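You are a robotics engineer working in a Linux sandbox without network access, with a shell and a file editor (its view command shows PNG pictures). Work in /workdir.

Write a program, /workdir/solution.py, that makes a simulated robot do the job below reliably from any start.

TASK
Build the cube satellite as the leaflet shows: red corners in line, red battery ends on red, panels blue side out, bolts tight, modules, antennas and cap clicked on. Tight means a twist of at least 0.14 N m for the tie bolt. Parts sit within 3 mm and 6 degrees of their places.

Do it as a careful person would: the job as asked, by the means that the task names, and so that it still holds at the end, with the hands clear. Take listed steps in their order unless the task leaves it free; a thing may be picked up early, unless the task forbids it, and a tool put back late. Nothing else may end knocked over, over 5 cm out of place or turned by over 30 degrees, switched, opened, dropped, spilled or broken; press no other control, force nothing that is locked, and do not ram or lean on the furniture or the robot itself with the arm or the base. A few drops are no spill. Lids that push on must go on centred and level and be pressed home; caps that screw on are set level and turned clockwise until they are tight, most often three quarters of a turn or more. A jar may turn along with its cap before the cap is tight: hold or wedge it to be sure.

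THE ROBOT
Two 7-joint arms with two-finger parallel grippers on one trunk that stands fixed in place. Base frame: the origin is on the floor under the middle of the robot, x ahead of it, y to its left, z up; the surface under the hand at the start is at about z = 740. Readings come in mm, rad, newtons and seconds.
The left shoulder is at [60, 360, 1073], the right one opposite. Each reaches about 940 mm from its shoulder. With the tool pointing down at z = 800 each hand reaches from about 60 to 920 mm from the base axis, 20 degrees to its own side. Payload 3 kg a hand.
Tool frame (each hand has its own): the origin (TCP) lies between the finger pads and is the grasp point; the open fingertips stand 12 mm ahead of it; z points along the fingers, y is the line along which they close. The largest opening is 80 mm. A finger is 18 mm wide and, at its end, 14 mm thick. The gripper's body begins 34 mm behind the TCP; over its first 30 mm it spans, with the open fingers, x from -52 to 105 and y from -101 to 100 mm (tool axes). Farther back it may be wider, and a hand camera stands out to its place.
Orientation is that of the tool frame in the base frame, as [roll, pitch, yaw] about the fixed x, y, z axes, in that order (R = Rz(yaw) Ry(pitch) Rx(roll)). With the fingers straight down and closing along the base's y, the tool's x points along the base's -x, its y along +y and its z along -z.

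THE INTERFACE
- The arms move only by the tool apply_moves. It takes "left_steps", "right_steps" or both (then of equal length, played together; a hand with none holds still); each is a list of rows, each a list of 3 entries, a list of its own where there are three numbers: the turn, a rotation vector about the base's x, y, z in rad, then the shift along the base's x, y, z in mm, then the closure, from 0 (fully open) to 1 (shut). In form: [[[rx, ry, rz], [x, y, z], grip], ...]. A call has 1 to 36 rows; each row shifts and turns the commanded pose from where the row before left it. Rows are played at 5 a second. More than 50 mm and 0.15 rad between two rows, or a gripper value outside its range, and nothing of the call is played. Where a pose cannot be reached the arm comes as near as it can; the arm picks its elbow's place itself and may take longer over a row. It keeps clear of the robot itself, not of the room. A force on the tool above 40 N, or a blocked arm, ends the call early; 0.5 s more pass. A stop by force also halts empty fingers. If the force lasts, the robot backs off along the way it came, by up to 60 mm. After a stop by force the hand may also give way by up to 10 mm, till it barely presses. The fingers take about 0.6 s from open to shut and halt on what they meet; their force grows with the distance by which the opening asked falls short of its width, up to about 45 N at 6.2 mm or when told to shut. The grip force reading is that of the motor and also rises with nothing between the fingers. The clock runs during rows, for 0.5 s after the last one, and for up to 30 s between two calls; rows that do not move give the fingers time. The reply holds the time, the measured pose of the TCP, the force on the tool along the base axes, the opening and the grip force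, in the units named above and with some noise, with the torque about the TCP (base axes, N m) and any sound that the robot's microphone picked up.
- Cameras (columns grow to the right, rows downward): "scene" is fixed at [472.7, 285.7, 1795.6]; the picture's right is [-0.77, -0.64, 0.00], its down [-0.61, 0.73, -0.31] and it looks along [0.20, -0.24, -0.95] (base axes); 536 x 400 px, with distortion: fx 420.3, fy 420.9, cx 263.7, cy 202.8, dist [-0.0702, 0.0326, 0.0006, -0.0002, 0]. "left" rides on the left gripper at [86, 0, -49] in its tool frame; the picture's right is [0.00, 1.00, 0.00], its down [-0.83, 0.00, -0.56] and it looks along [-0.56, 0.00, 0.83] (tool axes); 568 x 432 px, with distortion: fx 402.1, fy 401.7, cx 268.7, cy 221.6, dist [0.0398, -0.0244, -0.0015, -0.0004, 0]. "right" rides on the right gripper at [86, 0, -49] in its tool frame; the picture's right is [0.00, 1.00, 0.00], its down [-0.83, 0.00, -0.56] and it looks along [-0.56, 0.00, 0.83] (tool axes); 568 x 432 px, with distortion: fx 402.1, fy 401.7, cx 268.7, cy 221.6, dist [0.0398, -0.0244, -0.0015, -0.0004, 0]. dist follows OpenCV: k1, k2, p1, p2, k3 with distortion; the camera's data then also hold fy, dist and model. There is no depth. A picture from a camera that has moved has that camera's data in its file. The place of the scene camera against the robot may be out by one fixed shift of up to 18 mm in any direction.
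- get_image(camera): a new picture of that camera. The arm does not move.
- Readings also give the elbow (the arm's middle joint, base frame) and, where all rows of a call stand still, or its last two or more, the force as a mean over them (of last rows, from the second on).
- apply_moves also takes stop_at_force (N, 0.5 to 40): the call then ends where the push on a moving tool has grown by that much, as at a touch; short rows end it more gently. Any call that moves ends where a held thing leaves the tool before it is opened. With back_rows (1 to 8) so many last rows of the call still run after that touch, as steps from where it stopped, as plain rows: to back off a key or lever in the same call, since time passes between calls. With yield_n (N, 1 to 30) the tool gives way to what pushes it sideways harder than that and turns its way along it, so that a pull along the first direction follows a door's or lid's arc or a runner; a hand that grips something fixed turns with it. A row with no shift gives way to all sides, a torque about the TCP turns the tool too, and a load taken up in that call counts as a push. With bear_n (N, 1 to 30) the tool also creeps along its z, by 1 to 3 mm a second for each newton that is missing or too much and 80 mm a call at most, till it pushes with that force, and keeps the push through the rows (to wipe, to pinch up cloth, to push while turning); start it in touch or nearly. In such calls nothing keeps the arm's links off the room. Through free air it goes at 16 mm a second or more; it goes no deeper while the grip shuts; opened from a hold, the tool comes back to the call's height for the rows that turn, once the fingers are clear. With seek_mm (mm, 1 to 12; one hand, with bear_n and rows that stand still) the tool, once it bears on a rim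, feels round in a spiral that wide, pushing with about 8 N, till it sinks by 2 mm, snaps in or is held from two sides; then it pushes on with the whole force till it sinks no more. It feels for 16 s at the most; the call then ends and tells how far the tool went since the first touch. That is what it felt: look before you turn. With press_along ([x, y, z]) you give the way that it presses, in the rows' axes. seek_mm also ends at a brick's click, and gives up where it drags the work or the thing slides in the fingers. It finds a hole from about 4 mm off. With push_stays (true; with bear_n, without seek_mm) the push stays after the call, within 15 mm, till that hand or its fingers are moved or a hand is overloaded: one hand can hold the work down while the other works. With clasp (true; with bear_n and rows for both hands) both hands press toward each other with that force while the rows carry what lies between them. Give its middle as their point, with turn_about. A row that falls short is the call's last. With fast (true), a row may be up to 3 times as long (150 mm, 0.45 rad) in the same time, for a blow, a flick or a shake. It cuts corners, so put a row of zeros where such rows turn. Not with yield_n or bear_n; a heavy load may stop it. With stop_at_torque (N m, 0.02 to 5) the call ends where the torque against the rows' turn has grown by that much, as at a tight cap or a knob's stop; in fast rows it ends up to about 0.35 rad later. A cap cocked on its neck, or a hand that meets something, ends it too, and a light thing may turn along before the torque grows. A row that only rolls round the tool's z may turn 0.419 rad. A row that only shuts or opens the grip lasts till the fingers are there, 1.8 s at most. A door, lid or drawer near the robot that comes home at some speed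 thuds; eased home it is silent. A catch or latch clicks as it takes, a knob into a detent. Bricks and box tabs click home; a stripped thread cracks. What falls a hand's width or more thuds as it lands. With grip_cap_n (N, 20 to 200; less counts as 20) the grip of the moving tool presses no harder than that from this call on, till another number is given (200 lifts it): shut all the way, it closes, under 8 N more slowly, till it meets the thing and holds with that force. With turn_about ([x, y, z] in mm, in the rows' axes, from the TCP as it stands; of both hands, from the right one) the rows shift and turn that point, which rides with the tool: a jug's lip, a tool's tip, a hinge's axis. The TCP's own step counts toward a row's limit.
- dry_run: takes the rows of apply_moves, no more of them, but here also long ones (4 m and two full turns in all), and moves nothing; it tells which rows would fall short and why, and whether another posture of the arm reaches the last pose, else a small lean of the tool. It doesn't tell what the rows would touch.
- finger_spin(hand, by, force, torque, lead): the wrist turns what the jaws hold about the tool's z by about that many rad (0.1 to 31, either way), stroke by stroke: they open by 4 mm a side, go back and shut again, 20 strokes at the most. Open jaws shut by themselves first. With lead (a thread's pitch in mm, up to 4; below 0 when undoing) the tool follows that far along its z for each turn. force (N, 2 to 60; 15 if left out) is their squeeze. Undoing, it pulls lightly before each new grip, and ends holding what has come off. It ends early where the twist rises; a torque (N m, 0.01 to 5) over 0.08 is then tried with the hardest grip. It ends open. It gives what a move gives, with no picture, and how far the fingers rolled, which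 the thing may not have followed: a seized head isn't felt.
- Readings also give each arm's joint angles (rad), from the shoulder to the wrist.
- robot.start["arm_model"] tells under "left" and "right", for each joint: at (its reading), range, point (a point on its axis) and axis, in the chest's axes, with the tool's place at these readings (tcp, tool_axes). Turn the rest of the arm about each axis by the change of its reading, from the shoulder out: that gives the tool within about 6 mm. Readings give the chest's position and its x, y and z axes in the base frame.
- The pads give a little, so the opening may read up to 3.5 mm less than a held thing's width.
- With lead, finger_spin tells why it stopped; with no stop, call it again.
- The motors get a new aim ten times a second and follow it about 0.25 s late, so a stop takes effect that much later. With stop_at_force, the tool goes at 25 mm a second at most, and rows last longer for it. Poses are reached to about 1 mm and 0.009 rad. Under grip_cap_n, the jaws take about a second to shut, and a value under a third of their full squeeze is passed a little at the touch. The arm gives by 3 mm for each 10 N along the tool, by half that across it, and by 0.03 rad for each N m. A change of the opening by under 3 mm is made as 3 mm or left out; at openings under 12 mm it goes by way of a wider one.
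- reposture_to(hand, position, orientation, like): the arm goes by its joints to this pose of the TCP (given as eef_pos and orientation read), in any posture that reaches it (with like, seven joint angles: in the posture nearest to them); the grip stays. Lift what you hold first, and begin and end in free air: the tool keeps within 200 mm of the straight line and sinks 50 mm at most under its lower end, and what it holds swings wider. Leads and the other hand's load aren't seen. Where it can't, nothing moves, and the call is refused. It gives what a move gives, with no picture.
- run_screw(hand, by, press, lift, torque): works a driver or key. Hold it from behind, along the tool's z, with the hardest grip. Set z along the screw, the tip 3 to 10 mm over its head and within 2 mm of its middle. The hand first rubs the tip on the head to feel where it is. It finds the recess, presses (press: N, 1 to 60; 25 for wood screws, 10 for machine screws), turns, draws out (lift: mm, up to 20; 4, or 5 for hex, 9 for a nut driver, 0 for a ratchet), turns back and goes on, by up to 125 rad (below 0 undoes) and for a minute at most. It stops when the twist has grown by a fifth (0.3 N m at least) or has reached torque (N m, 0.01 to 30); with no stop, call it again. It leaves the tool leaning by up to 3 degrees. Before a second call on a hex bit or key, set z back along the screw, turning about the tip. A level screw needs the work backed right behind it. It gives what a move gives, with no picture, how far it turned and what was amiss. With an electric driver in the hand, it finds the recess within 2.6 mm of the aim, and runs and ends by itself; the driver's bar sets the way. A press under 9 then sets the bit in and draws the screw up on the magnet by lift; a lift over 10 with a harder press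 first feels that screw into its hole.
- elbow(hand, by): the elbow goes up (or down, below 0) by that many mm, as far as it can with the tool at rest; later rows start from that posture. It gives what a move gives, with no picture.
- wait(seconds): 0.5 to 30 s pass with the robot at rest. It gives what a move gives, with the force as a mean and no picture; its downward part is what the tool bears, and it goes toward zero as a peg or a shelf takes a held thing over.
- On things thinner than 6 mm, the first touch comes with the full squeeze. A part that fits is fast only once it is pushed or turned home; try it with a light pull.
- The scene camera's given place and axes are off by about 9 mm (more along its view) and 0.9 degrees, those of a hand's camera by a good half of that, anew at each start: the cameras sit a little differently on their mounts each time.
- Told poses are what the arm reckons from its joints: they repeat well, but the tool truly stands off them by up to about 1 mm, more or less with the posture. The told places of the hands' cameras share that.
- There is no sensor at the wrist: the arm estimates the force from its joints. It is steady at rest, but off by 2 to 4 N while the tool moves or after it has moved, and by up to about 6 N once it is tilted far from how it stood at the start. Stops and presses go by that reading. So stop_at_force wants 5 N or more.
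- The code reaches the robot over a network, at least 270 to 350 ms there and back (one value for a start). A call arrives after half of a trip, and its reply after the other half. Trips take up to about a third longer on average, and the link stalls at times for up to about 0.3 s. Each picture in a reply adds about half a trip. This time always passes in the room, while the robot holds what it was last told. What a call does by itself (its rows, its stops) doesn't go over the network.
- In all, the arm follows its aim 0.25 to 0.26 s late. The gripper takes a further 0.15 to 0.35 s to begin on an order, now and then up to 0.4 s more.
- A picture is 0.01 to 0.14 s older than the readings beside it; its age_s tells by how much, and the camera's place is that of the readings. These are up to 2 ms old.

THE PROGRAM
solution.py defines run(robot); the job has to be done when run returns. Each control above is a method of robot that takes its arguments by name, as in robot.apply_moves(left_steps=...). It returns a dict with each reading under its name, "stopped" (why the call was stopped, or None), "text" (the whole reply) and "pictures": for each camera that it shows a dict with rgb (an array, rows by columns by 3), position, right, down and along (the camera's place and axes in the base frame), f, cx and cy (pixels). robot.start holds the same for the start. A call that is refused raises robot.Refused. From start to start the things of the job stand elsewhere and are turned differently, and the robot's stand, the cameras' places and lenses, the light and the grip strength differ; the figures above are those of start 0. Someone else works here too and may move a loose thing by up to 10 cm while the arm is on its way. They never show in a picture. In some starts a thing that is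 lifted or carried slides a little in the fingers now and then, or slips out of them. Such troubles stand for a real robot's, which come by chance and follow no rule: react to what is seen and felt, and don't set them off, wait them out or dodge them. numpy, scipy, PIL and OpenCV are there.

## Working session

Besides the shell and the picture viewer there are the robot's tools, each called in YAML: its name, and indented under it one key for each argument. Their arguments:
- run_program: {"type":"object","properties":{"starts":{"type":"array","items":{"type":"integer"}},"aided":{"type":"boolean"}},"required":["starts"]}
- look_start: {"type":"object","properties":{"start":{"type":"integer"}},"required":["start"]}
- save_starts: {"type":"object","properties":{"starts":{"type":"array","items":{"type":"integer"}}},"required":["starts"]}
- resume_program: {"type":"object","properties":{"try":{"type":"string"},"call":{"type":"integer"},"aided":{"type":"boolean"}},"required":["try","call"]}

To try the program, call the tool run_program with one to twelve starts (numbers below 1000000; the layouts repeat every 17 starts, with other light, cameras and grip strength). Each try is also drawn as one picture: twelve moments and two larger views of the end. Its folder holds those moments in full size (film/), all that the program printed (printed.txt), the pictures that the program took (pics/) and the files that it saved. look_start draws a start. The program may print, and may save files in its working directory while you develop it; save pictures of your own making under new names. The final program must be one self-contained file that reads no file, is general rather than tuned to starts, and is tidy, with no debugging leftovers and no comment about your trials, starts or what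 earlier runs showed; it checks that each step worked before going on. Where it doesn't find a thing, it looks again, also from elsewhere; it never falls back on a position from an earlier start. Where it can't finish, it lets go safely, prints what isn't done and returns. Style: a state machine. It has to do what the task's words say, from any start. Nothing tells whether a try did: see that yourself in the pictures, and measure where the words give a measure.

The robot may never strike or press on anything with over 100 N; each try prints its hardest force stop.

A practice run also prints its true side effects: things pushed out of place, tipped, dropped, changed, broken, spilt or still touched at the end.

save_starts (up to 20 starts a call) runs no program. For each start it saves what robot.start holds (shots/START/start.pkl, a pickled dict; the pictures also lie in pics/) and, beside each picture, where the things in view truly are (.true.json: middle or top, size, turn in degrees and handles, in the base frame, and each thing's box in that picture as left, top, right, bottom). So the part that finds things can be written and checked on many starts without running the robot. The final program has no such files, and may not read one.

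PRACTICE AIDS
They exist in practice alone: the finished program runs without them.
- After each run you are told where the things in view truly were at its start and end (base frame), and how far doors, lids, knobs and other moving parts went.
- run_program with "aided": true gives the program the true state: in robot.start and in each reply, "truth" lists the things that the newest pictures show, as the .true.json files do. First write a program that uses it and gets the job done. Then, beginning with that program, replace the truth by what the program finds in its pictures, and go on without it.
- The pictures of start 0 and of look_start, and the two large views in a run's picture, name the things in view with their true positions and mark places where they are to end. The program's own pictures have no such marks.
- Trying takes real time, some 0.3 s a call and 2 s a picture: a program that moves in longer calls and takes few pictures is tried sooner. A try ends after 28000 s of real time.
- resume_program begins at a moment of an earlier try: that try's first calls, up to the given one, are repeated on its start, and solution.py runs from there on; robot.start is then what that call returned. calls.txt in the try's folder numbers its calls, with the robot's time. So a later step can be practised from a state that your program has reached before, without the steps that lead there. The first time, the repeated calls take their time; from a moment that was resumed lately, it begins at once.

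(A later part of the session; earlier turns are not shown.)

```bash
cd /workdir; cat src/f_world.py src/g_hands.py
```

```text
# ------------------------------------------------------- world and planning

HOVER = 45.0
# hand is the tool's pose at the pick, spin the part's turn at its place.
Move = namedtuple('Move', 'cost arm grip hand spin place')
NO_MOVE = Move(np.inf, None, None, None, None, None)


class Ground:
    """The highest points of the things, for keeping the hand above them."""

    def __init__(self, scene, floor=TABLE):
        points = np.vstack([np.zeros((0, 3))] + [placed(where, shape.skin) for shape, where in scene])
        points = points[np.argsort(-points[:, 2])]
        self.points = points[np.unique(np.round(points[:, :2]) @ (1, 1e4), return_index=True)[1]]
        self.floor = floor

    def lift(self, body, where, margin):
        """How far a body has to rise to be above everything."""
        bottom, middle = body.lowest(where) - margin, placed(where, body.centre)
        near = self.points[self.points[:, 2] > bottom]
        near = near[norm(near[:, :2] - middle[:2], axis=1) < body.radius + 2 * margin]
        hits = body.first_hit(placed(inv(where), near), where[2, :3], margin)
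        return max(self.floor - bottom, -hits.min(initial=np.inf))

    def hand_lift(self, hand, opening, finger_margin, palm_margin):
        return max(self.lift(fingers(round(opening, 1)), hand, finger_margin), self.lift(PALM, hand, palm_margin))

    def crowding(self, hand, opening):
        """The cost of coming down to a pose of the hand; endless where it would touch."""
        if self.hand_lift(hand, opening, 0.2, 3) > 0:
            return np.inf
        return 1.0 * (self.lift(PALM, hand, 12) > 0) + 0.5 * (self.lift(fingers(round(opening + 6, 1)), hand, 0.2) > 0)

    def route(self, arm, goal, load):
        """Poses that lead to a goal just high enough; load is a shape with its pose in the hand, or None."""
        way = [arm.aim] + arm.between(arm.aim, goal, 30)
        heights = np.array([hand[2, 3] for hand in way])
        lifts = [max(self.hand_lift(hand, arm.opening, 12, 15),
                     self.lift(load[0], hand @ load[1], 12) if load else -np.inf) for hand in way]
        clear = np.maximum(heights, maximum_filter1d(heights + lifts, 3))
        clear = np.minimum(np.maximum.accumulate(clear), np.maximum.accumulate(clear[::-1])[::-1])
        way = [shifted(hand, UP * lift) for hand, lift in zip(way, clear - heights)]
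        return way + [way[-1], goal] if clear[-1] > heights[-1] + 1 else way


class World:
    """All things and what is known of their poses."""

    def __init__(self):
        shapes = Catalogue()
        kind = kinds(shapes)
        self.jig = Thing('jig', shapes.jig)
        self.holders = [
            Holder('cradle', shapes.cradle, kind['cell'], CELL_SLOTS, 5, 0, 950),
            Holder('bolt block', shapes.bolt_block, kind['bolt'], BOLT_SLOTS, 40, 10, 400),
            Holder('antenna stand', shapes.antenna_stand, kind['antenna'], ANTENNA_SLOTS, 9, 0, 250),
            Holder('panel rack', shapes.panel_rack, kind['panel'], PANEL_SLOTS, 12, 0, 4000)]
        counts = {holder.holds.name: len(holder.slots) for holder in self.holders}
        self.parts = [Thing(name, kind[name].shape, kind[name]) for name in kind for _ in range(counts.get(name, 1))]
        self.things = [self.jig] + self.holders + self.parts
        self.places = leaflet(self.jig, {part.name: part for part in self.parts})
        self.calibrated = self.surveyed = False

    def scene(self, *without):
        return [(thing.shape, thing.pose) for thing in self.things if thing.pose is not None and thing not in without]

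    def ground(self, *without):
        """Until all things are found, the hand stays above the tallest there could be."""
        return Ground(self.scene(*without), TABLE if self.surveyed else TABLE + 125)

    def is_vacant(self, shape, where, *without):
        """Whether a shape at this pose would be clear of the insides of the known things."""
        points = placed(where, 0.9 * shape.skin[::5] + 0.1 * shape.centre)
        for other, other_where in self.scene(*without):
            local = placed(inv(other_where), points)
            if norm(local.mean(0) - other.centre) < other.radius + shape.radius:
                twin = other is shape and norm(local.mean(0) - shape.skin.mean(0)) < 12
                if twin or (other.colour_at(local) != '').mean() > 0.2:
                    return False
        return True

    def free_spots(self):
        """Two spots on the table amid the known things, as far from them as can be."""
        known = np.float32([where[:2, 3] for _, where in self.scene()]
                           + [thing.last_seen[:2] for thing in self.parts if thing.last_seen is not None])
        hull, points = cv2.convexHull(known), self.ground().points[::4, :2]
        grid = itertools.product(*(np.arange(low, high, 20) for low, high in zip(known.min(0), known.max(0))))
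        grid = np.array([spot for spot in grid if cv2.pointPolygonTest(hull, tuple(map(float, spot)), False) > 0])
        room = np.array([norm(points - spot, axis=1).min() for spot in grid])
        score = np.minimum(room, 80) - 0.15 * norm(grid - self.jig.pose[:2, 3], axis=1) - 0.1 * grid[:, 0]
        first = grid[score.argmax()]
        return [first, grid[np.where(norm(grid - first, axis=1) > 120, score, -np.inf).argmax()]]


class Planner:
    """Chooses arm and grip for a part, and a stop on the way where no grip serves for both ends."""

    def __init__(self, world, arms, part):
        self.world, self.arms, self.part, self.kind = world, arms, part, part.kind
        self.ground = world.ground(part)
        self.all_hands = self.kind.spins @ np.array([grip.hand for grip in self.kind.grips])[:, None]
        self.crowdings = {}
        self.barred = set()

    def cheapest(self, hands, strains, opening):
        """The least cost among some poses of the hand, and the index of that pose."""
        best = np.inf, None
        for index in np.argsort(strains):
            if strains[index] >= best[0]:
                break
            key = hands[index].tobytes(), opening
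            if key not in self.crowdings:
                self.crowdings[key] = self.ground.crowding(hands[index], opening)
            if strains[index] + self.crowdings[key] < best[0]:
                best = strains[index] + self.crowdings[key], index
        return best

    def direct(self, start, place):
        """The best move from a pose of the part to a place."""
        picks, puts = start @ self.all_hands, place.above(place.release) @ self.all_hands
        options = []
        for arm in self.arms:
            here, there = arm.strain(picks, HOVER), arm.strain(puts, place.mouth - place.release + 15)
            for k, grip in enumerate(self.kind.grips):
                extra = grip.cost + 0.3 * arm.parked + 3 * ((arm.side, grip.hand.tobytes()) in self.barred)
                options.append((extra + here[k].min() + there[k].min(), extra, arm, k, here[k], there[k]))
        best = NO_MOVE
        for least, extra, arm, k, here, there in sorted(options, key=lambda option: option[0]):
            if least >= best.cost:
                break
            grip = self.kind.grips[k]
            pick_cost, i = self.cheapest(picks[k], here, grip.opening)
            put_cost, j = self.cheapest(puts[k], there + pick_cost, grip.width + 1.5)
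            if extra + put_cost < best.cost:
                spin = self.kind.spins[j] @ inv(self.kind.spins[i])
                best = Move(extra + put_cost, arm, grip, picks[k, i], spin, place)
        return best

    def holder_stops(self):
        others = [part.pose[:3, 3] for part in self.world.parts if part is not self.part and part.pose is not None]
        return [place for holder in self.world.holders if holder.holds is self.kind
                for slot in holder.slots for place in slot
                if all(norm(place.pose[:3, 3] - other) > 12 for other in others)]

    def table_stops(self, rest, tips=(0,)):
        """Places on the table in a way of lying. A part set down tipped falls flat by itself."""
        tipped = [at(pitch=tip) for tip in tips] + [at(roll=tip) for tip in tips if tip]
        return [Place(self.kind, None, self.kind.lying(at(*spot, 0, yaw) @ tip @ rest, TABLE), 0)
                for spot in self.world.free_spots() for yaw in range(0, 360, 45) for tip in tipped]

    def by_way_of(self, start, stops, place):
        best = NO_MOVE
        for stop in stops:
            first = self.direct(start, stop)
            if first.cost + 2 < best.cost:
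                total = first.cost + 2 + self.direct(stop.pose, place).cost
                best = min(best, first._replace(cost=total), key=lambda move: move.cost)
        return best

    def righting(self, start):
        """A move that lays a fallen part down nearer to its usual way up."""
        def askew(where):
            return np.degrees(np.arccos(np.clip(where[2, :3] @ self.kind.rests[0][2, :3], -1, 1)))

        rests = [rest for rest in self.kind.rests if askew(rest) < askew(start) - 30]
        stops = self.holder_stops() or [
            stop for rest in rests for stop in self.table_stops(rest, (0, -12, 12, -24, 24))]
        moves = [self.direct(start, stop) for stop in stops if askew(start) > 20]
        return min(moves, key=lambda move: move.cost + (askew(move.place.pose) / 20 if move.place else 0),
                   default=NO_MOVE)

    def plan(self, place, barred):
        start, self.barred = self.part.pose, barred
        move = self.direct(start, place)
        if move is NO_MOVE:
            move = self.by_way_of(start, self.holder_stops() or self.table_stops(self.kind.rests[0]), place)
        return self.righting(start) if move.arm is None else move

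    def with_part_held(self, arm, held, width, places):
        """The best place and turn for a part as it sits in the fingers."""
        best = NO_MOVE
        for place in places:
            hands = place.above(place.release) @ self.kind.spins @ inv(held)
            cost, k = self.cheapest(hands, arm.strain(hands, place.mouth - place.release + 15), width + 1.5)
            if cost < best.cost:
                best = NO_MOVE._replace(cost=cost, spin=self.kind.spins[k], place=place)
        return best

    def working_pose(self, hands, opening):
        """The arm and the pose among these that suit best for working on the part."""
        options = [(*self.cheapest(hands, arm.strain(hands, 25) + 0.7 * arm.parked, opening), arm)
                   for arm in self.arms]
        cost, index, arm = min(options, key=lambda option: option[0])
        if index is None:
            raise Mishap(f'no hand gets at the {self.part.name}')
        return arm, hands[index]


# ------------------------------------------------------ moving and looking

class Hands:
    """Both arms. One works at a time, while the other waits at its side."""

    def __init__(self, robot, world):
        self.world = world
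        self.arms = [Arm(robot, 'left'), Arm(robot, 'right')]

    def park(self, arm):
        if not arm.parked:
            arm.move(*self.world.ground().route(arm, arm.home, None))
            arm.parked = True

    def travel(self, arm, goal, opening, load=None):
        for other in self.arms:
            if other is not arm:
                self.park(other)
        self.arm, arm.parked, arm.opening = arm, False, opening
        arm.move(*self.world.ground().route(arm, goal, load))

    def view(self, arm, target, distance, side, lean):
        """A picture of a point from about the wished view, or None where the arm cannot get there."""
        ground, (x, y, _) = self.world.ground(), target - arm.shoulder
        for farther, flatter in sorted(itertools.product(range(5), range(6)), key=sum):
            hand = tool(yaw=np.degrees(np.arctan2(y, x)) + side, lean=lean - 8 * flatter)
            hand = shifted(hand, target - placed(hand @ arm.mount, (0, 0, distance + 25 * farther)))
            if arm.slack(hand) > 12 and arm.strain(hand) < 4 and ground.hand_lift(hand, OPEN, 20, 20) < 0:
                self.travel(arm, hand, OPEN)
                return arm.look()
        return None

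    def views_of(self, target, distance, sides=(0, 65, -65)):
        """Yields pictures of a point from several sides."""
        arm = min(self.arms, key=lambda arm: norm(target - arm.shoulder) + 100 * arm.parked)
        for side in sides:
            picture = self.view(arm, target, distance, side, 12)
            if picture:
                yield picture

    def sweep(self):
        """Yields pictures of the whole table, each round from another side."""
        near = ((650, 130), (650, 370), (840, 370), (840, 130))
        wide = ((620, 20), (620, 260), (620, 500), (820, 520), (900, 280), (820, 20))
        for side, spots in ((0, near), (50, wide), (-50, wide)):
            for arm in sorted(self.arms, key=lambda arm: arm.parked):
                for x, y in spots:
                    picture = self.view(arm, np.array([x, arm.sign * y, TABLE]), 310, -side * arm.sign, 10)
                    if picture:
                        yield picture
```

```bash
cd /workdir; cat src/h_job.py
```

```text
# ------------------------------------------------------- the state machine

MOST_TRIES = 8
TOUCH, NUDGE, PRESS = 6, 8, 27
TIGHT = 0.2
# Shifts along and across the camera's view that are tried while a part does not go in.
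FEELERS = [(0, 0), (0, 0), (0.8, 0), (-0.8, 0), (0, 0.8), (0, -0.8), (1.6, 0), (-1.6, 0), (0, 1.6), (0, -1.6)]


class Job:
    """Each state is a method that returns the next state."""

    def __init__(self, robot):
        self.world = World()
        self.hands = Hands(robot, self.world)
        self.todo = list(self.world.places)
        self.part = self.move = self.held = self.mishap = None
        self.tries = self.presses = self.feeler = 0
        self.barred = set()

    @property
    def arm(self):
        return self.hands.arm

    @property
    def loose_bolts(self):
        return [part for part in self.world.parts if part.name == 'bolt' and part.place and not part.fast]

    def run(self):
        state = self.find_jig
        while state:
            state = self.step(state)

    def step(self, state):
        try:
            return state()
        except Mishap as mishap:
            self.mishap = mishap
            self.tries += 1
            return self.recover if self.tries < MOST_TRIES else self.give_up

    # Finding the things

    def jig_in(self, picture):
        jig = self.world.jig
        fits = search([picture], jig.shape, [at(z=22)], [], UNCALIBRATED, TABLE + np.array([-9, 0, 9]))
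        return fits[0].pose if fits and is_sure(fits[0], jig.shape) else None

    def find_jig(self):
        for picture in itertools.chain(map(Arm.look, self.hands.arms), self.hands.sweep()):
            where = self.jig_in(picture)
            if where is not None:
                self.world.jig.seen_at(at(*where[:2, 3], TABLE + 22, yaw_of(where)))
                return self.calibrate
        raise Mishap('the jig is not in sight')

    def calibrate(self):
        """Finds how each camera sits on its hand, from views of the jig."""
        jig = self.world.jig
        for arm in self.hands.arms:
            pictures, seen_at = [], []
            for distance, side, lean in ((240, 80, 10), (300, 40, -12), (230, 0, 20), (300, -40, -12), (240, -80, 10)):
                picture = self.hands.view(arm, jig.pose[:3, 3], distance, side + 7 * self.tries, lean)
                where = self.jig_in(picture) if picture else None
                if where is not None:
                    pictures.append(picture)
                    seen_at.append(inv(picture.camera) @ refine([picture], jig.shape, where, [], LOOSE).pose)
            if len(pictures) < 3:
                raise Mishap('the jig shows in too few views')
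            mount, where = calibrate(pictures, jig.shape, arm.mount, jig.pose, seen_at)
            if judge(pictures, jig.shape, where, []).edges < 0.55:
                raise Mishap('the views of the jig do not agree')
            arm.mount = mount
            jig.seen_at(where)
        self.world.calibrated = True
        return self.survey

    def whole_in(self, picture, shape, rest):
        """The pose of a shape that stands on the table in full view, or None."""
        for fit in search([picture], shape, [rest], self.world.scene()):
            inside = picture.sample(picture.valid, picture.project(placed(fit.pose, shape.skin))[0]).mean()
            if is_sure(fit, shape) and inside > 0.9 and self.world.is_vacant(shape, fit.pose):
                return fit.pose
        return None

    def survey(self):
        world = self.world
        held_kinds = [holder.holds for holder in world.holders]
        missing = [thing for thing in world.holders + world.parts if thing.pose is None and thing.kind not in held_kinds]
        for picture in self.hands.sweep():
            for thing in list(missing):
                if thing in world.holders:
                    where = self.whole_in(picture, thing.full, thing.rest)
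                    if where is not None:
                        thing.seen_at(where @ inv(thing.rest))
                        self.fill(thing, picture)
                else:
                    where = self.whole_in(picture, thing.shape, thing.kind.rests[0])
                    if where is not None:
                        thing.seen_at(where)
            missing = [thing for thing in missing if thing.pose is None]
            if not missing:
                break
        if any(holder.pose is None for holder in world.holders):
            raise Mishap('not in sight: ' + ', '.join(thing.name for thing in missing))
        world.surveyed, self.tries = True, 0
        return self.choose

    def fill(self, holder, picture):
        """Finds which way round each part stands in its holder."""
        parts = [part for part in self.world.parts if part.kind is holder.holds]
        for part, slot in zip(parts, holder.slots):
            part.seen_at(slot[0].pose)
        for part, slot in zip(parts, holder.slots):
            fits = [refine([picture], part.shape, place.pose, self.world.scene(part), LEANING) for place in slot]
            if merit(fits[1]) > merit(fits[0]) + 0.25:
                part.seen_at(slot[1].pose)

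    def likely_spots(self, part):
        """Yields where a lost part was last, then wherever something like it shows."""
        if part.last_seen is not None:
            yield part.last_seen
        for picture in self.hands.sweep():
            fits = search([picture], part.shape, part.kind.rests, self.world.scene(), LOOSE)
            for fit in fits[:2]:
                if merit(fit) > 0.85 * part.shape.sure and self.world.is_vacant(part.shape, fit.pose):
                    yield placed(fit.pose, part.shape.centre)

    def locate(self):
        """Looks for the part on the table, and then on top of the other things."""
        part, shape = self.part, self.part.shape
        part.pose = None
        scene = self.world.scene()
        for spot in self.likely_spots(part):
            pictures = list(self.hands.views_of(spot, 240))
            for freedom, levels in ((STANDING, (TABLE,)), (LOOSE, TABLE + np.arange(4, 125, 11))):
                for fit in search(pictures, shape, part.kind.rests, scene, freedom, levels)[:4]:
                    freer = track(pictures, shape, fit.pose, scene, LOOSE)
                    fit = freer if merit(freer) > merit(fit) + 0.08 else fit
                    if is_sure(fit, shape) and self.world.is_vacant(shape, fit.pose):
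                        part.seen_at(fit.pose)
                        return self.choose
        self.tries += 3
        raise Mishap(f'the {part.name} is not in sight')

    def follow_host(self, host, picture, scene):
        """Corrects the pose of a host by this picture, and with it all that is built."""
        fit = track([picture], host.shape, host.pose, scene, FIXED)
        if confirms(fit, host.shape, host.pose):
            change = fit.pose @ inv(host.pose)
            built = [self.world.jig] + [part for part in self.world.parts if part.place]
            for thing in built if host in built else [host]:
                thing.seen_at(change @ thing.pose)

    # Taking a part to its place

    def choose(self):
        """Decides what to do next for the first open step of the leaflet."""
        if self.loose_bolts and self.todo[0].kind.name != 'bolt':
            return self.tighten
        if not self.todo:
            return self.finish
        kind = self.todo[0].kind
        parts = [part for part in self.world.parts if part.kind is kind and not part.place]
        for self.part in parts:
            if self.part.pose is None:
                return self.locate
            for place in self.todo:
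                height = place.height_of(self.part) if place.kind is kind else None
                if height is not None:
                    self.move = NO_MOVE._replace(place=place)
                    if self.is_home(height):
                        return self.accept
                    if self.presses < 3:
                        return self.press
        plans = [(Planner(self.world, self.hands.arms, part).plan(self.todo[0], self.barred), part) for part in parts]
        self.move, self.part = min(plans, key=lambda plan: plan[0].cost)
        if self.move is NO_MOVE:
            self.part.pose = None
            raise Mishap(f'no grip takes the {kind.name} to its place')
        return self.approach

    def is_home(self, height):
        place = self.move.place
        if place.kind.clicks:
            return height < 2.5 and self.part.fast or height < 1.2 and self.presses >= 2
        return height < (4 if place.mouth > 50 else 1.8)

    def approach(self):
        """Looks at the part from just above it."""
        part, move = self.part, self.move
        put = move.place.above(move.place.release) @ move.spin @ inv(part.pose) @ move.hand
        if not move.arm.reaches(move.hand, put):
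            self.bar_grip()
        self.hands.travel(move.arm, shifted(move.hand, UP * HOVER), move.grip.opening)
        leans = any(holder.holds is part.kind for holder in self.world.holders)
        fit = track([move.arm.look()], part.shape, part.pose, self.world.scene(part), LEANING if leans else STANDING)
        if not confirms(fit, part.shape, part.pose):
            part.pose = None
            raise Mishap(f'the {part.name} is not where it was')
        hand = fit.pose @ inv(part.pose) @ move.hand
        miss, angle = apart(hand, move.hand)
        part.seen_at(fit.pose)
        if miss > 8 or angle > 8:
            raise Mishap(f'the {part.name} has moved')
        self.move = move._replace(hand=hand)
        return self.pick

    def bar_grip(self):
        self.barred.add((self.move.arm.side, self.move.grip.hand.tobytes()))

    def pick(self):
        arm, part, hand, grip = self.arm, self.part, self.move.hand, self.move.grip
        arm.move(shifted(hand, UP * (HOVER - 8)), step=10)
        arm.move(hand, step=5, force=TOUCH + 1)
        if arm.pose[2, 3] > hand[2, 3] + 3:
            self.bar_grip()
            raise Mishap(f'the fingers met something above the {part.name}')
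        arm.jaws(0)
        if abs(arm.gap + 1 - grip.width) > 3.5:
            part.pose = None
            raise Mishap(f'the fingers missed the {part.name}')
        self.held, part.pose, part.fast = inv(arm.pose) @ part.pose, None, False
        self.presses = self.feeler = 0
        arm.rise(self.world.ground().hand_lift(arm.aim, 0, 0, 0).clip(0) + 8, step=8)
        return self.carry

    def hand_at(self, height):
        """The hand's pose that has the held part that high above its seat."""
        return self.move.place.above(height) @ self.move.spin @ inv(self.held)

    def carry(self):
        self.hands.travel(self.arm, self.hand_at(self.move.place.mouth + 9), 0, (self.part.shape, self.held))
        if self.arm.gap < self.move.grip.width - 6:
            raise Slip(f'the {self.part.name} is no longer between the fingers')
        return self.align

    def align(self):
        """Measures the part in the fingers and its host in one picture."""
        arm, shape, place = self.arm, self.part.shape, self.move.place
        picture, scene = arm.look(), self.world.scene()
        expected = picture.hand @ self.held
        fit = track([picture], shape, expected, scene, IN_HAND, picture.hand)
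        if not confirms(fit, shape, expected):
            fit = max([fit] + [track([picture], shape, shifted(expected, UP * slide), scene, LOOSE, picture.hand)
                               for slide in (0, -6, -12)], key=merit)
        if confirms(fit, shape, expected):
            self.held = inv(picture.hand) @ fit.pose
        if place.host:
            self.follow_host(place.host, picture, self.world.scene(place.host) + [(shape, picture.hand @ self.held)])
        miss, angle = apart(self.hand_at(place.mouth + 9), arm.pose)
        if miss < 5 and angle < 3:
            return self.lower
        planner = Planner(self.world, self.hands.arms, self.part)
        move = planner.with_part_held(arm, self.held, self.move.grip.width, [place])
        if move is NO_MOVE:
            return self.set_aside
        self.move = self.move._replace(spin=move.spin)
        return self.carry

    def lower(self):
        """Brings the part down into its place, and tells by the height whether it went in."""
        arm, place = self.arm, self.move.place
        across = unit(np.cross(UP, arm.pose[:3, 3] - placed(arm.pose, arm.mount[:3, 3])))
        along, aside = FEELERS[self.feeler]
        shift = along * np.cross(across, UP) + aside * across
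        inside, end = max(place.mouth - 6, place.release), place.release or -2.5
        arm.heard_click()
        arm.settle(shifted(self.hand_at(place.mouth + 3), shift), self.held[:3, 3])
        touched = arm.move(shifted(self.hand_at(max(place.mouth - 7, end)), shift), step=1.5, force=TOUCH)
        if place.mouth and arm.pose[2, 3] - self.hand_at(0)[2, 3] > (place.mouth + inside) / 2:
            arm.move(shifted(arm.aim, UP * (self.hand_at(place.mouth + 9)[2, 3] - arm.aim[2, 3])), step=5)
            self.feeler += 1
            return self.align if self.feeler < len(FEELERS) else self.set_aside
        if not touched and end < place.mouth - 7:
            arm.move(shifted(self.hand_at(end), shift), step=2 if end < 0 else 4, force=TOUCH + 1)
        if place in self.todo and place.kind.clicks and not place.release:
            arm.move(shifted(self.hand_at(-10), shift), step=1.5, force=PRESS)
        return self.release

    def release(self):
        arm, grip, ground = self.arm, self.move.grip, self.world.ground()
        openings = [gap for gap in (grip.opening, grip.width + 6, grip.width + 3.5)
                    if ground.lift(fingers(round(gap, 1)), arm.pose, 0.3) < 0]
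        arm.jaws(openings[0] if openings else grip.width + 1.5)
        self.part.last_seen = placed(arm.pose @ self.held, self.part.shape.centre)
        self.held = None
        arm.move(shifted(arm.aim, UP * 15), step=5)
        arm.rise(HOVER - 15)
        self.part.fast = arm.heard_click()
        return self.check

    def check(self):
        """Looks where the part has come to rest, from more sides if need be."""
        part, place, scene = self.part, self.move.place, self.world.scene(self.part)
        seat = place.pose @ self.move.spin if part.pose is None else min(
            place.pose @ part.kind.spins, key=lambda where: apart(where, part.pose)[1])
        pictures = []
        for picture in itertools.chain([self.arm.look()], self.hands.views_of(placed(seat, part.shape.centre), 190)):
            pictures.append(picture)
            rough = max((refine(pictures, part.shape, shifted(seat, UP * height), scene, FIXED, reaches=(4, 2))
                         for height in np.arange(0, place.mouth + 3, 2.5)), key=merit)
            fit = track(pictures, part.shape, rough.pose, scene, SETTLED)
            fit = fit if merit(fit) > merit(rough) + 0.05 else rough
            if confirms(fit, part.shape, seat):
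                part.seen_at(fit.pose)
                self.tries += 0.5
                return self.choose if self.tries < MOST_TRIES else self.give_up
        return self.locate

    def press(self):
        """Pushes a part that has entered its place home with the shut fingers."""
        part, place = self.part, self.move.place
        highest = part.shape.skin[:, 2].max() if abs(part.pose[2, 2]) > 0.7 else part.shape.skin[:, 0].max()
        top = pose(part.pose[:3, 3] + highest * (part.pose[:3, 2] if abs(part.pose[2, 2]) > 0.7 else UP))
        arm, hand = Planner(self.world, self.hands.arms, part).working_pose(top @ PUSHES, 0)
        self.hands.travel(arm, shifted(hand, UP * 20), 0)
        arm.move(shifted(hand, UP * 5), step=6)
        arm.heard_click()
        force = PRESS + 5 * self.presses if part.kind.clicks else NUDGE
        self.presses += 1
        arm.move(shifted(hand, -UP * (place.height_of(part) + 0.45 * force)), step=2, force=force)
        arm.move(shifted(hand, UP * HOVER), step=15)
        part.fast |= arm.heard_click()
        arm.jaws(50)
        return self.check

    def accept(self):
        part, place = self.part, self.move.place
        if not part.kind.is_round:
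            part.seen_at(at(*part.pose[:2, 3], place.pose[2, 3], yaw_of(part.pose)))
        part.place, part.fast = place, False
        self.todo.remove(place)
        self.tries = self.presses = 0
        self.barred.clear()
        return self.choose

    def tighten(self):
        """Turns a bolt until its twist rises, and looks whether its head is down."""
        bolt = self.part = self.loose_bolts[0]
        top = bolt.place.host
        arm, hand = Planner(self.world, self.hands.arms, bolt).working_pose(pose(bolt.pose[:3, 3]) @ TURNING, 30)
        self.hands.travel(arm, shifted(hand, UP * HOVER), 30)
        picture = arm.look()
        self.follow_host(top, picture, self.world.scene(top))
        hand = shifted(hand, np.append(bolt.place.pose[:2, 3] - hand[:2, 3] - 9 * hand[:2, 2], 0))
        arm.move(shifted(hand, UP * 18), step=15)
        arm.move(hand, step=4, force=TOUCH + 1)
        if arm.pose[2, 3] > hand[2, 3] + 3:
            raise Mishap('the fingers met something above the bolt')
        tight = any(arm.spin(25, TIGHT) for _ in range(2))
        arm.jaws(32)
        arm.rise(HOVER)
        picture, scene = arm.look(), self.world.scene(bolt)
        fit = max((refine([picture], bolt.shape, shifted(bolt.place.pose, UP * height), scene, FIXED)
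                   for height in (-5, -2.5, 0)), key=merit)
        bolt.seen_at(fit.pose)
        if not tight or fit.pose[2, 3] > bolt.place.pose[2, 3] - 2.5:
            raise Mishap('a bolt is not tight')
        bolt.fast, self.tries = True, 0
        return self.choose

    # When something goes wrong, and the end

    def set_aside(self):
        """Puts the held part back into its holder or on the table, to take it anew."""
        planner = Planner(self.world, self.hands.arms, self.part)
        stops = planner.holder_stops() or [stop for rest in self.part.kind.rests for stop in planner.table_stops(rest)]
        stops = [stop for stop in stops if stop is not self.move.place]
        move = planner.with_part_held(self.arm, self.held, self.move.grip.width, stops)
        self.tries += 1
        if move is NO_MOVE or self.tries > MOST_TRIES + 2:
            return self.give_up
        self.move, self.feeler = self.move._replace(place=move.place, spin=move.spin), 0
        return self.carry

    def recover(self):
        """Gets the hand clear after a mishap and takes the job up again."""
        arm = self.arm
        if not self.world.surveyed:
            arm.rise(20)
            if self.world.jig.pose is None:
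                return self.find_jig
            return self.survey if self.world.calibrated else self.calibrate
        if self.held is not None and not isinstance(self.mishap, Slip):
            arm.rise(15, step=5)
            return self.carry if self.tries < MOST_TRIES - 3 else self.set_aside
        if self.held is not None:
            self.part.last_seen = np.append(placed(arm.pose @ self.held, self.part.shape.centre)[:2], TABLE + 20)
            self.held = None
        elif arm.opening == 0 and self.move.grip:
            arm.jaws(self.move.grip.opening)
        arm.rise(max(self.world.ground().hand_lift(arm.aim, arm.opening, 10, 10), 25), step=10)
        return self.choose

    def give_up(self):
        """Lets go low over the table and says what is left."""
        arm = self.arm
        try:
            if self.held is not None and not isinstance(self.mishap, Slip):
                spot = self.world.free_spots()[0]
                hand = shifted(arm.aim, np.append(spot, TABLE + 125) - placed(arm.aim @ self.held, self.part.shape.centre))
                self.hands.travel(arm, hand, 0, (self.part.shape, self.held))
                arm.move(shifted(hand, -UP * 130), step=5, force=TOUCH)
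                arm.jaws(min(self.move.grip.width + 20, OPEN))
            arm.rise(HOVER, step=10)
        except Mishap as mishap:
            print(f'While letting go: {mishap}')
        print(f'Stopped: {self.mishap}')
        return self.finish

    def finish(self):
        for arm in self.hands.arms:
            try:
                self.hands.park(arm)
            except Mishap as mishap:
                print(f'The {arm.side} arm did not get back: {mishap}')
        left = [place.kind.name for place in self.todo] + ['tightening a bolt'] * len(self.loose_bolts)
        print('Not done: ' + ', '.join(left) if left else 'The satellite is built.')


def run(robot):
    Job(robot).run()
```

```bash
cd /workdir; cat dev/hooks.py dev/mock.py dev/build.py dev/p1.py dev/t.py; ls runs | tail -30; ls start0 start0/pics shots
```

```text
# ---- development hooks
import pickle, time, traceback, sys
np.set_printoptions(precision=2, suppress=True, linewidth=220)
OUT = open(DEV.get('out', 'out.txt'), 'w'); T00 = time.time(); NOW = dict(t=0, call=0, truth=[], job=None); FITS = []
def P(*a): print(*a, file=OUT, flush=True)
def ps(T): return 'None' if T is None else '(%.1f %.1f %.1f y%.1f t%.1f)' % (*T[:3, 3], yaw_of(T), tilt_of(T))
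def hs(T): return '(%.1f %.1f %.1f y%.0f l%.0f)' % (*T[:3, 3], np.degrees(np.arctan2(-T[1, 0] - T[0, 1], T[1, 1] - T[0, 0])), (180 - tilt_of(T)) * -np.sign(T[2, 0] * -1 or 1))
def name_of(shape):
    w = NOW['job'].world
    for t in w.things:
        if t.shape is shape: return t.name
        if getattr(t, 'full', None) is shape: return t.name + '+'
class Spy:
    def __init__(s, robot): s.robot, s.start, s.Refused = robot, robot.start, robot.Refused
    def __getattr__(s, name):
        def f(**kw):
            NOW['call'] += 1
            r = getattr(s.robot, name)(**kw)
            NOW['t'] = r.get('time', NOW['t']) or NOW['t']
            t = r.get('truth')
            if t: NOW['truth'] = t.get('things', []) if isinstance(t, dict) else t
            extra = [l[:150] for l in r['text'].split('\n') if not l.startswith(('left_', 'right_', 'time', 'chest')) and 'joints allow' not in l and l.strip()]
            if name in ('apply_moves', 'finger_spin'):
                h = kw.get('hand') or ('left' if 'left_steps' in kw else 'right')
                T = pose(r[h + '_eef_pos'], Rotation.from_euler('xyz', r[h + '_orientation']).as_matrix())
                P('      #%d %s n%d%s %s gap %.1f gf %.0f F %s' % (NOW['call'], h[0], len(kw.get(h + '_steps', [])), ' f%g' % kw['stop_at_force'] if 'stop_at_force' in kw else '', hs(T), r[h + '_finger_gap'], r[h + '_gripper_force'], np.round(r[h + '_contact_force']).astype(int).tolist()), *extra)
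            elif name == 'dry_run' and 'every row' not in r['text']: P('      #%d dry' % NOW['call'], r['text'][:200])
            return r
        return f
_look = Arm.look
def look(s):
    p = _look(s); p.info = dict(call=NOW['call'], side=s.side, hand=p.hand, gain=s.gain, gap=s.gap)
    P('      #%d look %s off %s' % (NOW['call'], s.side[0], (p.hand[:3, 3] - s.pose[:3, 3]).round(1))); return p
Arm.look = look
DEPTH = [0]
def logged(name):
    inner = globals()[name]
    def f(pictures, shape, where, scene, *a, **kw):
        DEPTH[0] += 1; t = time.process_time()
        try: r = inner(pictures, shape, where, scene, *a, **kw)
        finally: DEPTH[0] -= 1
        if not DEPTH[0] and pictures:
            fits = r if name == 'search' else [r]
            if name != 'refine' or DEV.get('refine'):
                for g in fits[:2]: P('    [%d] %s %s %s e%.2f c%.2f n%d%s %.1fs' % (len(FITS), name, name_of(shape), ps(g.pose), g.edges, g.colour, g.count, '' if name == 'search' else ' d%s' % (g.pose[:3, 3] - where[:3, 3]).round(1), time.process_time() - t))
            FITS.append(dict(f=name, pics=[dict(p.info, camera=p.camera) for p in pictures], shape=name_of(shape), where=where, scene=[(name_of(s), T) for s, T in scene], a=a, kw=kw, fits=[tuple(g) for g in fits[:3]]))
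        return r
    globals()[name] = f
for _n in ('track', 'search', 'refine'): logged(_n)
_step = Job.step
def step(s, state):
    P('%s t%.0f cpu%.0f rt%.0f tries %g' % (state.__name__.upper(), NOW['t'], time.process_time(), time.time() - T00, s.tries), s.part.name if s.part else '')
    before = s.mishap; nxt = _step(s, state); n = state.__name__
    if s.mishap is not before: P('  !! MISHAP', type(s.mishap).__name__, s.mishap); NOW.setdefault('mishaps', []).append('%s:%s' % (s.part.name if s.part else '', str(s.mishap)[:45]))
    if n == 'calibrate':
        for a in s.hands.arms: P('  mount', a.side, a.mount[:3, 3] - MOUNT[:3, 3], 1000 * turn_of(MOUNT[:3, :3].T @ a.mount[:3, :3]), 'jig', ps(s.world.jig.pose))
    if n == 'survey':
        for t in s.world.things: P('  ', t.name, ps(t.pose))
        if DEV.get('only'):
            s.todo = [p for i, p in enumerate(s.world.places) if i in DEV['only']]
            if DEV.get('rehost'): DEV['rehost'](s)
    if nxt == s.approach: m = s.move; P('  plan', s.part.name, ps(s.part.pose), m.arm.side, 'cost %.1f' % m.cost, 'w', m.grip.width, 'pick', hs(m.hand), 'put', hs(m.place.above(m.place.release) @ m.spin @ inv(s.part.pose) @ m.hand), 'to', ps(m.place.pose), 'FINAL' if m.place in s.todo else 'RELAY')
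    if n in ('pick', 'align') and s.held is not None: P('  held', ps(s.arm.pose @ s.held), 'in hand', (s.held @ np.append(s.part.shape.centre, 1))[:3], 'feeler', s.feeler)
    if n == 'lower' and s.held is not None:
        P('  lowered', 'BLOCKED' if nxt != s.release else 'in', 'h %.1f' % (s.arm.pose[2, 3] - s.hand_at(0)[2, 3]))
        if nxt != s.release: NOW['blocked'] = NOW.get('blocked', []) + [s.part.name.split()[0]]
    if n in ('check', 'locate', 'tighten') and s.part.pose is not None:
        pl = s.part.place or (s.move.place if s.move else None)
        P('  rests', ps(s.part.pose), *(('vs seat', *[np.round(v, 1) for v in s.part.kind.apart(s.part.pose, pl.pose)]) if pl else ()), 'fast', s.part.fast)
    if n in ('approach', 'align', 'check', 'locate') and s.part.last_seen is not None:
        c = s.part.last_seen if s.held is None else placed(s.arm.pose @ s.held, s.part.shape.centre)
        l = [t for t in NOW['truth'] if s.part.name.split()[0] in t['name']]
        if l: t = min(l, key=lambda t: norm(t['centre'] - c)); P('  truth', t['centre'], t['yaw'], t['tilt'], 'mine', c.round(1))
    if n in ('choose', 'finish') and DEV.get('save', True): pickle.dump(FITS, open('fits.pkl', 'wb'))
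    if DEV.get('after'): nxt = DEV['after'](s, n, nxt)
    return nxt
Job.step = step
def run(robot):
    job = NOW['job'] = Job(Spy(robot))
    try: job.run()
    except Exception: P(traceback.format_exc()); print('CRASH', traceback.format_exc()[-300:])
    if DEV.get('save', True): pickle.dump(FITS, open('fits.pkl', 'wb'))
    print('t%.0f rt%.0f' % (NOW['t'], time.time() - T00), 'blocked', ','.join(NOW.get('blocked', [])), '| mishaps', NOW.get('mishaps'))
"""mock.py layout [slip] [seed] [only]: kinematic stand-in for the robot"""
import os; os.environ['OMP_NUM_THREADS']=os.environ['OPENBLAS_NUM_THREADS']='1'
exec(open('/workdir/dev/t.py').read()); cv2.setNumThreads(1)
RGB=dict(grey=(150,150,155),red=(190,40,45),dark=(40,40,45),yellow=(205,165,25),green=(35,120,70),blue=(35,80,180),orange=(220,95,30),purple=(105,55,160),teal=(30,140,145),brass=(170,140,70),gold=(170,150,90),slot=(80,80,85))
def render(scene,cam,f=402.,size=(568,432),c=(268.7,221.6)):
    u,v=np.meshgrid(np.arange(size[0],dtype='f4'),np.arange(size[1],dtype='f4'))
    rays=np.dstack([(u-c[0])/f,(v-c[1])/f,np.ones_like(u)])@np.float32(cam[:3,:3].T); eye=cam[:3,3]
    depth=(TABLE-eye[2])/np.minimum(rays[...,2],-1e-3); img=np.empty(u.shape+(3,),'f4'); img[:]=(150,143,133)
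    light=unit(np.array([.35,.5,.8])); cs=np.array(list(itertools.product((-1,1),repeat=3)))
    for body,T in scene:
        e=placed(inv(T),eye); L=np.float32(light@T[:3,:3])
        for s in body.solids:
            q=(placed(T,s.middle+cs*s.half)-eye)@cam[:3,:3]
            if q[:,2].max()<5: continue
            p=q[:,:2]/np.maximum(q[:,2:],5)*f+c; lo=np.clip(p.min(0),0,size).astype(int); hi=np.clip(p.max(0)+2,0,size).astype(int)
            if (hi<=lo).any(): continue
            sl=np.s_[lo[1]:hi[1],lo[0]:hi[0]]; d=rays[sl]@np.float32(T[:3,:3])+1e-7; o=np.float32(e-s.middle); h=np.float32(s.half)
            m=-o/d; w=h/abs(d); n3=m-w; near=n3.max(2); far=(m+w).min(2); k=n3.argmax(2); sh=-np.sign(np.take_along_axis(d,k[...,None],2)[...,0])*L[k]
            if s.is_round:
                a=d[...,0]**2+d[...,1]**2; b=o[0]*d[...,0]+o[1]*d[...,1]; r=np.sqrt(np.maximum(b*b-a*(o[0]**2+o[1]**2-h[0]**2),0)); t=(-b-r)/a
                side=t>n3[...,2]; near=np.maximum(n3[...,2],t); far=np.minimum((m+w)[...,2],(-b+r)/a)
                sh=np.where(side,((o[0]+t*d[...,0])*L[0]+(o[1]+t*d[...,1])*L[1])/h[0],-np.sign(d[...,2])*L[2])
            hit=(near<far)&(near>0)&(near<depth[sl]+.004); depth[sl][hit]=near[hit]; img[sl][hit]=(.85+.35*sh[hit,None])*RGB[str(s.colour)]
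    return np.uint8(np.clip(cv2.GaussianBlur(img,(0,0),.6)+np.random.normal(0,1.5,img.shape),0,255))
class Mock:
    class Refused(Exception): pass
    def __init__(s,layout,slip,seed):
        s.rng=rng=np.random.default_rng(seed); s.slip=slip; s.w=w=World(); w.surveyed=True; s.t=0; s.notes=[]
        st=pickle.load(open(f'/workdir/shots/{layout}/start.pkl','rb')); d=json.load(open(f'/workdir/shots/{layout}/pics/000_scene.true.json')); d=d if isinstance(d,list) else d['things']
        w.jig.pose=at(770,100,762)
        for h,p in zip(w.holders,((630,-70),(730,-115),(730,-265),(844,-170))):
            h.pose=at(*p,740)
            for part,slot in zip([q for q in w.parts if q.kind is h.holds],h.slots): part.pose=slot[0].pose@(at(pitch=rng.uniform(-3,3)) if part.name=='panel' else at(pitch=rng.uniform(-1,1),roll=rng.uniform(-1,1)) if part.name!='cell' else at())
        for p in w.parts:
            if p.pose is None and p.name!='cap': t=[t for t in d if t['name'].startswith(p.name[:3])][0]; p.pose=at(*t['centre'][:2],740,t['yaw']+90)
        cap=[p for p in w.parts if p.name=='cap'][0]; cap.pose=at(*[(725,-366),(656,-253),(670,-266),(641,-314),(611,-331),(597,-253),(618,-268),(634,-310),(650,-272),(635,-349),(588,-210),(705,-329),(571,-251),(665,-321),(622,-170),(694,-336),(732,-358)][layout],740)
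        s.T={};s.gap={};s.held={};s.mount={};s.sh={}
        for h in ('left','right'):
            s.T[h]=pose(st[h+'_eef_pos'],Rotation.from_euler('xyz',st[h+'_orientation']).as_matrix()); s.gap[h]=80.; s.held[h]=None
            s.mount[h]=MOUNT@pose(rng.normal(0,1,3)*(2.5,2.5,5),turn(rng.normal(0,.006,3)))
        s.start=dict(s.reply(),arm_model=st['arm_model'],pictures={h:s.pic(h) for h in s.T}); s.start['chest position']=st['chest position']
        s.arms={h:Arm(s,h) for h in s.T}; s.fuse=None; s.meddle=[p for p in w.parts if p.name in('yellow deck','blue deck','orange module','cap','top plate') and rng.random()<slip]
        s.places=w.places+[p for h in w.holders for sl in h.slots for p in sl]; s.g=None
        for p in w.parts: p.turns=0
    def reply(s,stopped=None,text=''):
        r=dict(stopped=stopped,text=(stopped or '')+'\n'+text,time=round(s.t,1))
        for h in s.T: r.update({h+'_eef_pos':s.T[h][:3,3].round(1).tolist(),h+'_orientation':Rotation.from_matrix(s.T[h][:3,:3]).as_euler('xyz').round(3).tolist(),h+'_finger_gap':s.gap[h],h+'_gripper_force':0,h+'_contact_force':[0,0,0]})
        return r
    def pic(s,h):
        scene=s.w.scene()+[(Body([q._replace(colour='dark') for q in fingers(round(s.gap[h])).solids]),s.T[h])]+[(v[0].shape,s.T[k]@v[1]) for k,v in s.held.items() if v]
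        c=s.T[h]@MOUNT; return dict(rgb=render(scene,s.T[h]@s.mount[h]),position=c[:3,3],right=c[:3,0],down=c[:3,1],along=c[:3,2],f=402.,cx=268.7,cy=221.6)
    def get_image(s,camera):
        s.t+=.5; p=s.pic(camera); np.savez_compressed(f"{DIR}/{NOW['call']:03d}_{camera}",**p) if os.environ.get('PICS') else 0
        return dict(text='',pictures={camera:p},truth=[dict(name=p.name,centre=placed(p.pose,p.shape.centre).round(1),yaw=round(yaw_of(p.pose),1),tilt=round(float(tilt_of(p.pose)),1)) for p in s.w.parts if p.pose is not None]+[dict(name=v[0].name,centre=placed(s.T[k]@v[1],v[0].shape.centre).round(1),yaw=0,tilt=0) for k,v in s.held.items() if v])
    def dry_run(s,**kw): return dict(text='every row is in reach')
    def note(s,m): s.notes.append(m); P('   @@',m)
    def slot_of(s,part,T):
        for pl in s.places:
            if pl.kind is part.kind and pl.host.pose is not None and (pl.host.kind is None or pl.host.place):
                d=T[:3,3]-pl.pose[:3,3]; tol={'cell':2.6,'bolt':1.3,'panel':1.4}.get(part.name,.8)+(1.5 if pl not in s.w.places else 0)
                if norm(d[:2])<tol+(2 if d[2]<pl.mouth-3 else 0) and part.kind.apart(T,pl.pose)[1]<5 and d[2]<pl.mouth+8: return pl
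    def ground(s):
        if s.g is None: s.g=s.w.ground()
        return s.g
    def drop(s,h,tumble):
        part,G=s.held[h]; T=s.T[h]@G; s.held[h]=None; pl=s.slot_of(part,T); g=s.ground()
        if pl:
            part.pose=shifted(min(pl.pose@part.kind.spins,key=lambda q:apart(q,T)[1]),UP*(2 if part.kind.clicks and not part.fast and pl in s.w.places else 0)+np.r_[s.rng.normal(0,.15,2),0]); part.place=pl if pl in s.w.places else None
        else:
            rests=part.kind.rests; rests=[r for r in rests if abs(r[2,2])<.5] if part.name in('bolt','antenna') else [part.kind.lying(at(pitch=90))] if part.name=='panel' else rests
            c=placed(T,part.shape.centre)
            if tumble and len(rests)>1: R=at(yaw=s.rng.uniform(0,360))@rests[s.rng.integers(len(rests))]; c[:2]+=s.rng.normal(0,10,2)
            else: R=min((at(yaw=y)@r@sp for r in rests for sp in part.kind.spins for y in range(0,360,3)),key=lambda q:apart(q,T)[1])
            R=shifted(R,c-placed(R,part.shape.centre)); part.pose=shifted(R,UP*g.lift(part.shape,R,0))
            if tumble and part.shape.lowest(part.pose)>TABLE+1 and s.rng.random()<.7: s.shove(part,40); part.pose=part.kind.lying(part.pose,TABLE)
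            s.note('%s lies at %s'%(part.name,ps(part.pose)))
        s.g=None
    def shove(s,part,r):
        g=s.w.ground(part)
        for k in range(500):
            T=part.kind.lying(shifted(part.pose,turn(UP*s.rng.uniform(0,7))@X*(r+k/4)),TABLE)
            if g.lift(part.shape,T,12)<12.1 and 570<T[0,3]<900: part.pose=T; s.g=None; return
    def jaws(s,h,want):
        if s.held[h]:
            if want>s.gap[h]+1: s.drop(h,False); s.gap[h]=want
            return
        if want<s.gap[h]-1:
            for p in s.w.parts:
                if p.pose is None or norm(p.pose[:3,3]-s.T[h][:3,3])>130: continue
                q=placed(inv(s.T[h])@p.pose,p.shape.skin); q=q[(abs(q[:,0])<8.75)&(q[:,2]<12)&(q[:,2]>-5)&(abs(q[:,1])<s.gap[h]/2)]
                if len(q) and np.ptp(q[:,1])>want:
                    G=shifted(inv(s.T[h])@p.pose,-Y*(q[:,1].max()+q[:,1].min())/2); s.gap[h]=float(np.ptp(q[:,1])-.5); s.held[h]=(p,G); p.pose=p.place=None; p.fast=False; s.g=None
                    s.fuse=int(s.rng.integers(4,25)) if s.rng.random()<s.slip and p.name not in('panel','bolt','antenna') else None; return
        s.gap[h]=want
    def apply_moves(s,left_steps=None,right_steps=None,stop_at_force=None):
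        h='left' if left_steps else 'right'; rows=left_steps or right_steps; s.t+=.85; text=''; hit=False
        assert 1<=len(rows)<=36
        for r,d,g in rows:
            assert norm(d)<=50 and norm(r)<=.15 and 0<=g<=1,(r,d,g)
            s.t+=max(.2,norm(d)/25 if stop_at_force else 0); s.jaws(h,80*(1-g)); T=pose(s.T[h][:3,3]+d,turn(r)@s.T[h][:3,:3])
            if s.arms[h].slack(T)<0: s.note('short of reach %.0f'%s.arms[h].slack(T))
            for p in list(s.meddle):
                if p.pose is not None and norm(p.pose[:3,3]-T[:3,3])<120: s.meddle.remove(p); s.shove(p,s.rng.uniform(60,100)); s.note('moved '+p.name)
            need=s.ground().hand_lift(T,s.gap[h],0,0)
            if s.held[h]:
                p,G=s.held[h]; pl=s.slot_of(p,T@G); firm=(stop_at_force or 0)>15
                own=pl.pose[2,3]+(2 if p.kind.clicks and not(firm or p.fast) and pl in s.w.places else 0)-(T@G)[2,3] if pl else s.ground().lift(p.shape,T@G,0)
                if pl and firm and own>-.5 and p.kind.clicks and not p.fast: p.fast=True; text+='heard: snap\n'
                need=max(need,own)
            elif (stop_at_force or 0)>15 and need>0:
                for p in s.w.parts:
                    if p.place and p.kind.clicks and not p.fast and norm(p.pose[:2,3]-T[:2,3])<16: p.fast=True; p.pose=shifted(p.pose,-2*UP); s.g=None; text+='heard: snap\n'; need-=2
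            if need>.3 and d[2]<0 and stop_at_force: s.T[h]=shifted(T,UP*need); return s.reply('the force on the tool changed',text)
            if need>.6 and not hit and not(d[2]>0 and norm(d[:2])<.3) and norm(d)>.5: hit=True; s.note('COLLISION %.1f at %s'%(need,hs(T)))
            s.T[h]=T
            if s.held[h] and s.fuse is not None:
                s.fuse-=1
                if s.fuse<0: s.note('slip'); s.drop(h,True); s.gap[h]=0; return s.reply('the held thing left the tool',text)
        return s.reply(None,text)
    def finger_spin(s,hand,by,force,torque,lead):
        s.t+=30
        for p in s.w.parts:
            if p.name=='bolt' and p.place and norm(placed(p.pose,(0,0,105))-placed(s.T[hand],(0,0,8)))<4:
                d=min(by,31-p.turns); p.turns+=d; p.pose=shifted(p.pose,-UP*d/6.28); s.T[hand]=shifted(s.T[hand],-UP*d/6.28); s.g=None; s.gap[hand]=27.; p.fast=p.turns>=31
                return s.reply(None,'the twist at the wrist rose to the torque asked for' if p.fast else '')
        s.note('spin on nothing'); return s.reply()
if __name__=='__main__':
    a=sys.argv[1:]+[None]*4; layout,slip,seed=int(a[0]),float(a[1] or 0),int(a[2] or a[0])
    DIR=f'/workdir/tmp/mock/{layout}_{seed}'; os.makedirs(DIR,exist_ok=True); os.chdir(DIR)
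    DEV=eval(a[3] or '{}'); exec(open('/workdir/dev/hooks.py').read())
    m=Mock(layout,slip,seed); run(m)
    print(layout,seed,'undone',[p.name for p in m.w.parts if not p.place or (p.kind.clicks or p.name=='bolt') and not p.fast],m.notes)
"""build.py [final | 'DEV dict source' | @file]"""
import glob,sys
src=''.join(open(f).read() for f in sorted(glob.glob('/workdir/src/[a-y]_*.py')))
arg=sys.argv[1] if len(sys.argv)>1 else '{}'
if arg!='final': src+='\n\n'+(open(arg[1:]).read() if arg[0]=='@' else 'DEV = '+arg)+'\n'+open('/workdir/dev/hooks.py').read()
compile(src,'solution.py','exec'); open('/workdir/solution.py','w').write(src); print(len(src.splitlines()),'lines')
__name__='x'; exec(open('/workdir/dev/mock.py').read()); DEV=dict(out='/dev/null'); exec(open('/workdir/dev/hooks.py').read())
m=Mock(0,0,0); w=m.w; arms=list(m.arms.values())
def put(i):
    pl=w.places[i]; p=[p for p in w.parts if p.kind is pl.kind and not p.place][0]; p.pose=pl.pose; p.place=pl
for i in range(7): put(i)
pan=[p for p in w.parts if p.name=='panel']
for p in pan: p.pose=at(*p.pose[:3,3])
pl=Planner(w,arms,pan[1]); R=arms[1]
for name,T in [('B',pan[1].pose),('Bflip',pan[1].pose@at(yaw=180)),('far',w.places[7].above(36))]:
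    print(name)
    for g in pl.kind.grips:
        h=T@g.hand; s=R.strain(h,45)
        if R.slack(h)>-10: print('  ',g.width,hs(h),'slack %.0f %.0f roll %.0f'%(R.slack(h),R.slack(shifted(h,UP*63)),R.roll(h)[1]),'%.1f'%s,'lift f %.1f p %.1f'%(pl.ground.lift(fingers(g.opening),h,.2),pl.ground.lift(PALM,h,3))) if (g.width>60 and 180-tilt_of(h)>23) else 0
import pickle,glob,json,time,sys,os
for f in sorted(glob.glob('/workdir/src/[a-y]_*.py')): exec(compile(open(f).read(),f,'exec'))
np.set_printoptions(precision=2,suppress=True,linewidth=200)
def told(raw): return pose(raw['position'],np.array([raw['right'],raw['down'],raw['along']]).T)
def gain_of(raw):
    m=np.median(raw['rgb'][::4,::4].reshape(-1,3),axis=0); g=np.array([1,.97,.91])/m; return g/g.mean()
def mk(raw,gap=80,mount=MOUNT,off=0,gain=None):
    return Picture(raw,shifted(told(raw)@inv(MOUNT),-np.array(off)*np.ones(3)),mount,gain_of(raw) if gain is None else gain,gap)
def over(p,items,scene=[],z=3,pad=15,label='',size=None):
    pts=[];ok=[]
    for sh,T in items:
        e=Edges(p,sh,T,scene,2); pts.append(p.project(e.points)[0]); ok.append(e.matched())
    uv=np.vstack(pts); ok=np.concatenate(ok)
    if len(uv)==0 or pad>500: lo,hi=np.array([0,0]),p.size
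    else: lo=np.clip(uv.min(0)-pad,0,None).astype(int); hi=np.minimum(uv.max(0)+pad,p.size).astype(int)
    if size: z=size/max(hi-lo)
    im=cv2.resize(np.uint8(np.clip(p.rgb*150,0,255))[lo[1]:hi[1],lo[0]:hi[0]],None,fx=z,fy=z,interpolation=cv2.INTER_CUBIC)
    for q,o in zip((uv-lo+.5)*z-.5,ok): cv2.circle(im,(int(round(q[0])),int(round(q[1]))),1,(0,255,0) if o else (255,0,255),-1)
    im=np.ascontiguousarray(im[::-1,::-1]); cv2.putText(im,label,(3,12),0,0.45,(255,255,0),1); return im
def show(ims,cols,path='/workdir/tmp/m.png'):
    h=max(i.shape[0] for i in ims); w=max(i.shape[1] for i in ims)
    ims=[np.pad(i,((0,h-i.shape[0]),(0,w-i.shape[1]),(0,0))) for i in ims]
    while len(ims)%cols: ims.append(np.zeros_like(ims[0]))
    cv2.imwrite(path,np.vstack([np.hstack(ims[i:i+cols]) for i in range(0,len(ims),cols)])[:,:,::-1])
def fs(f): return 'none' if f.pose is None else '%s yaw %.1f tilt %.1f e %.2f c %.2f n %d'%(f.pose[:3,3],yaw_of(f.pose),tilt_of(f.pose),f.edges,f.colour,f.count)
010_start0
011_start0
012_start0
012_start1
012_start2
012_start3
012_start4
012_start5
013_start0
013_start1
013_start2
013_start3
013_start4
013_start5
013_start6
013_start7
014_start0
014_start1
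014_start2
014_start4
015_start0
015_start1
015_start2
015_start4
016_start3
017_start3
018_start3
019_start3
020_start3
021_start3
shots:
0
1
10
11
12
13
14
15
16
2
3
4
5
6
7
8
9

start0:
pics

start0/pics:
000_left.json
000_left.png
000_right.json
000_right.png
000_scene.json
000_scene.png
```

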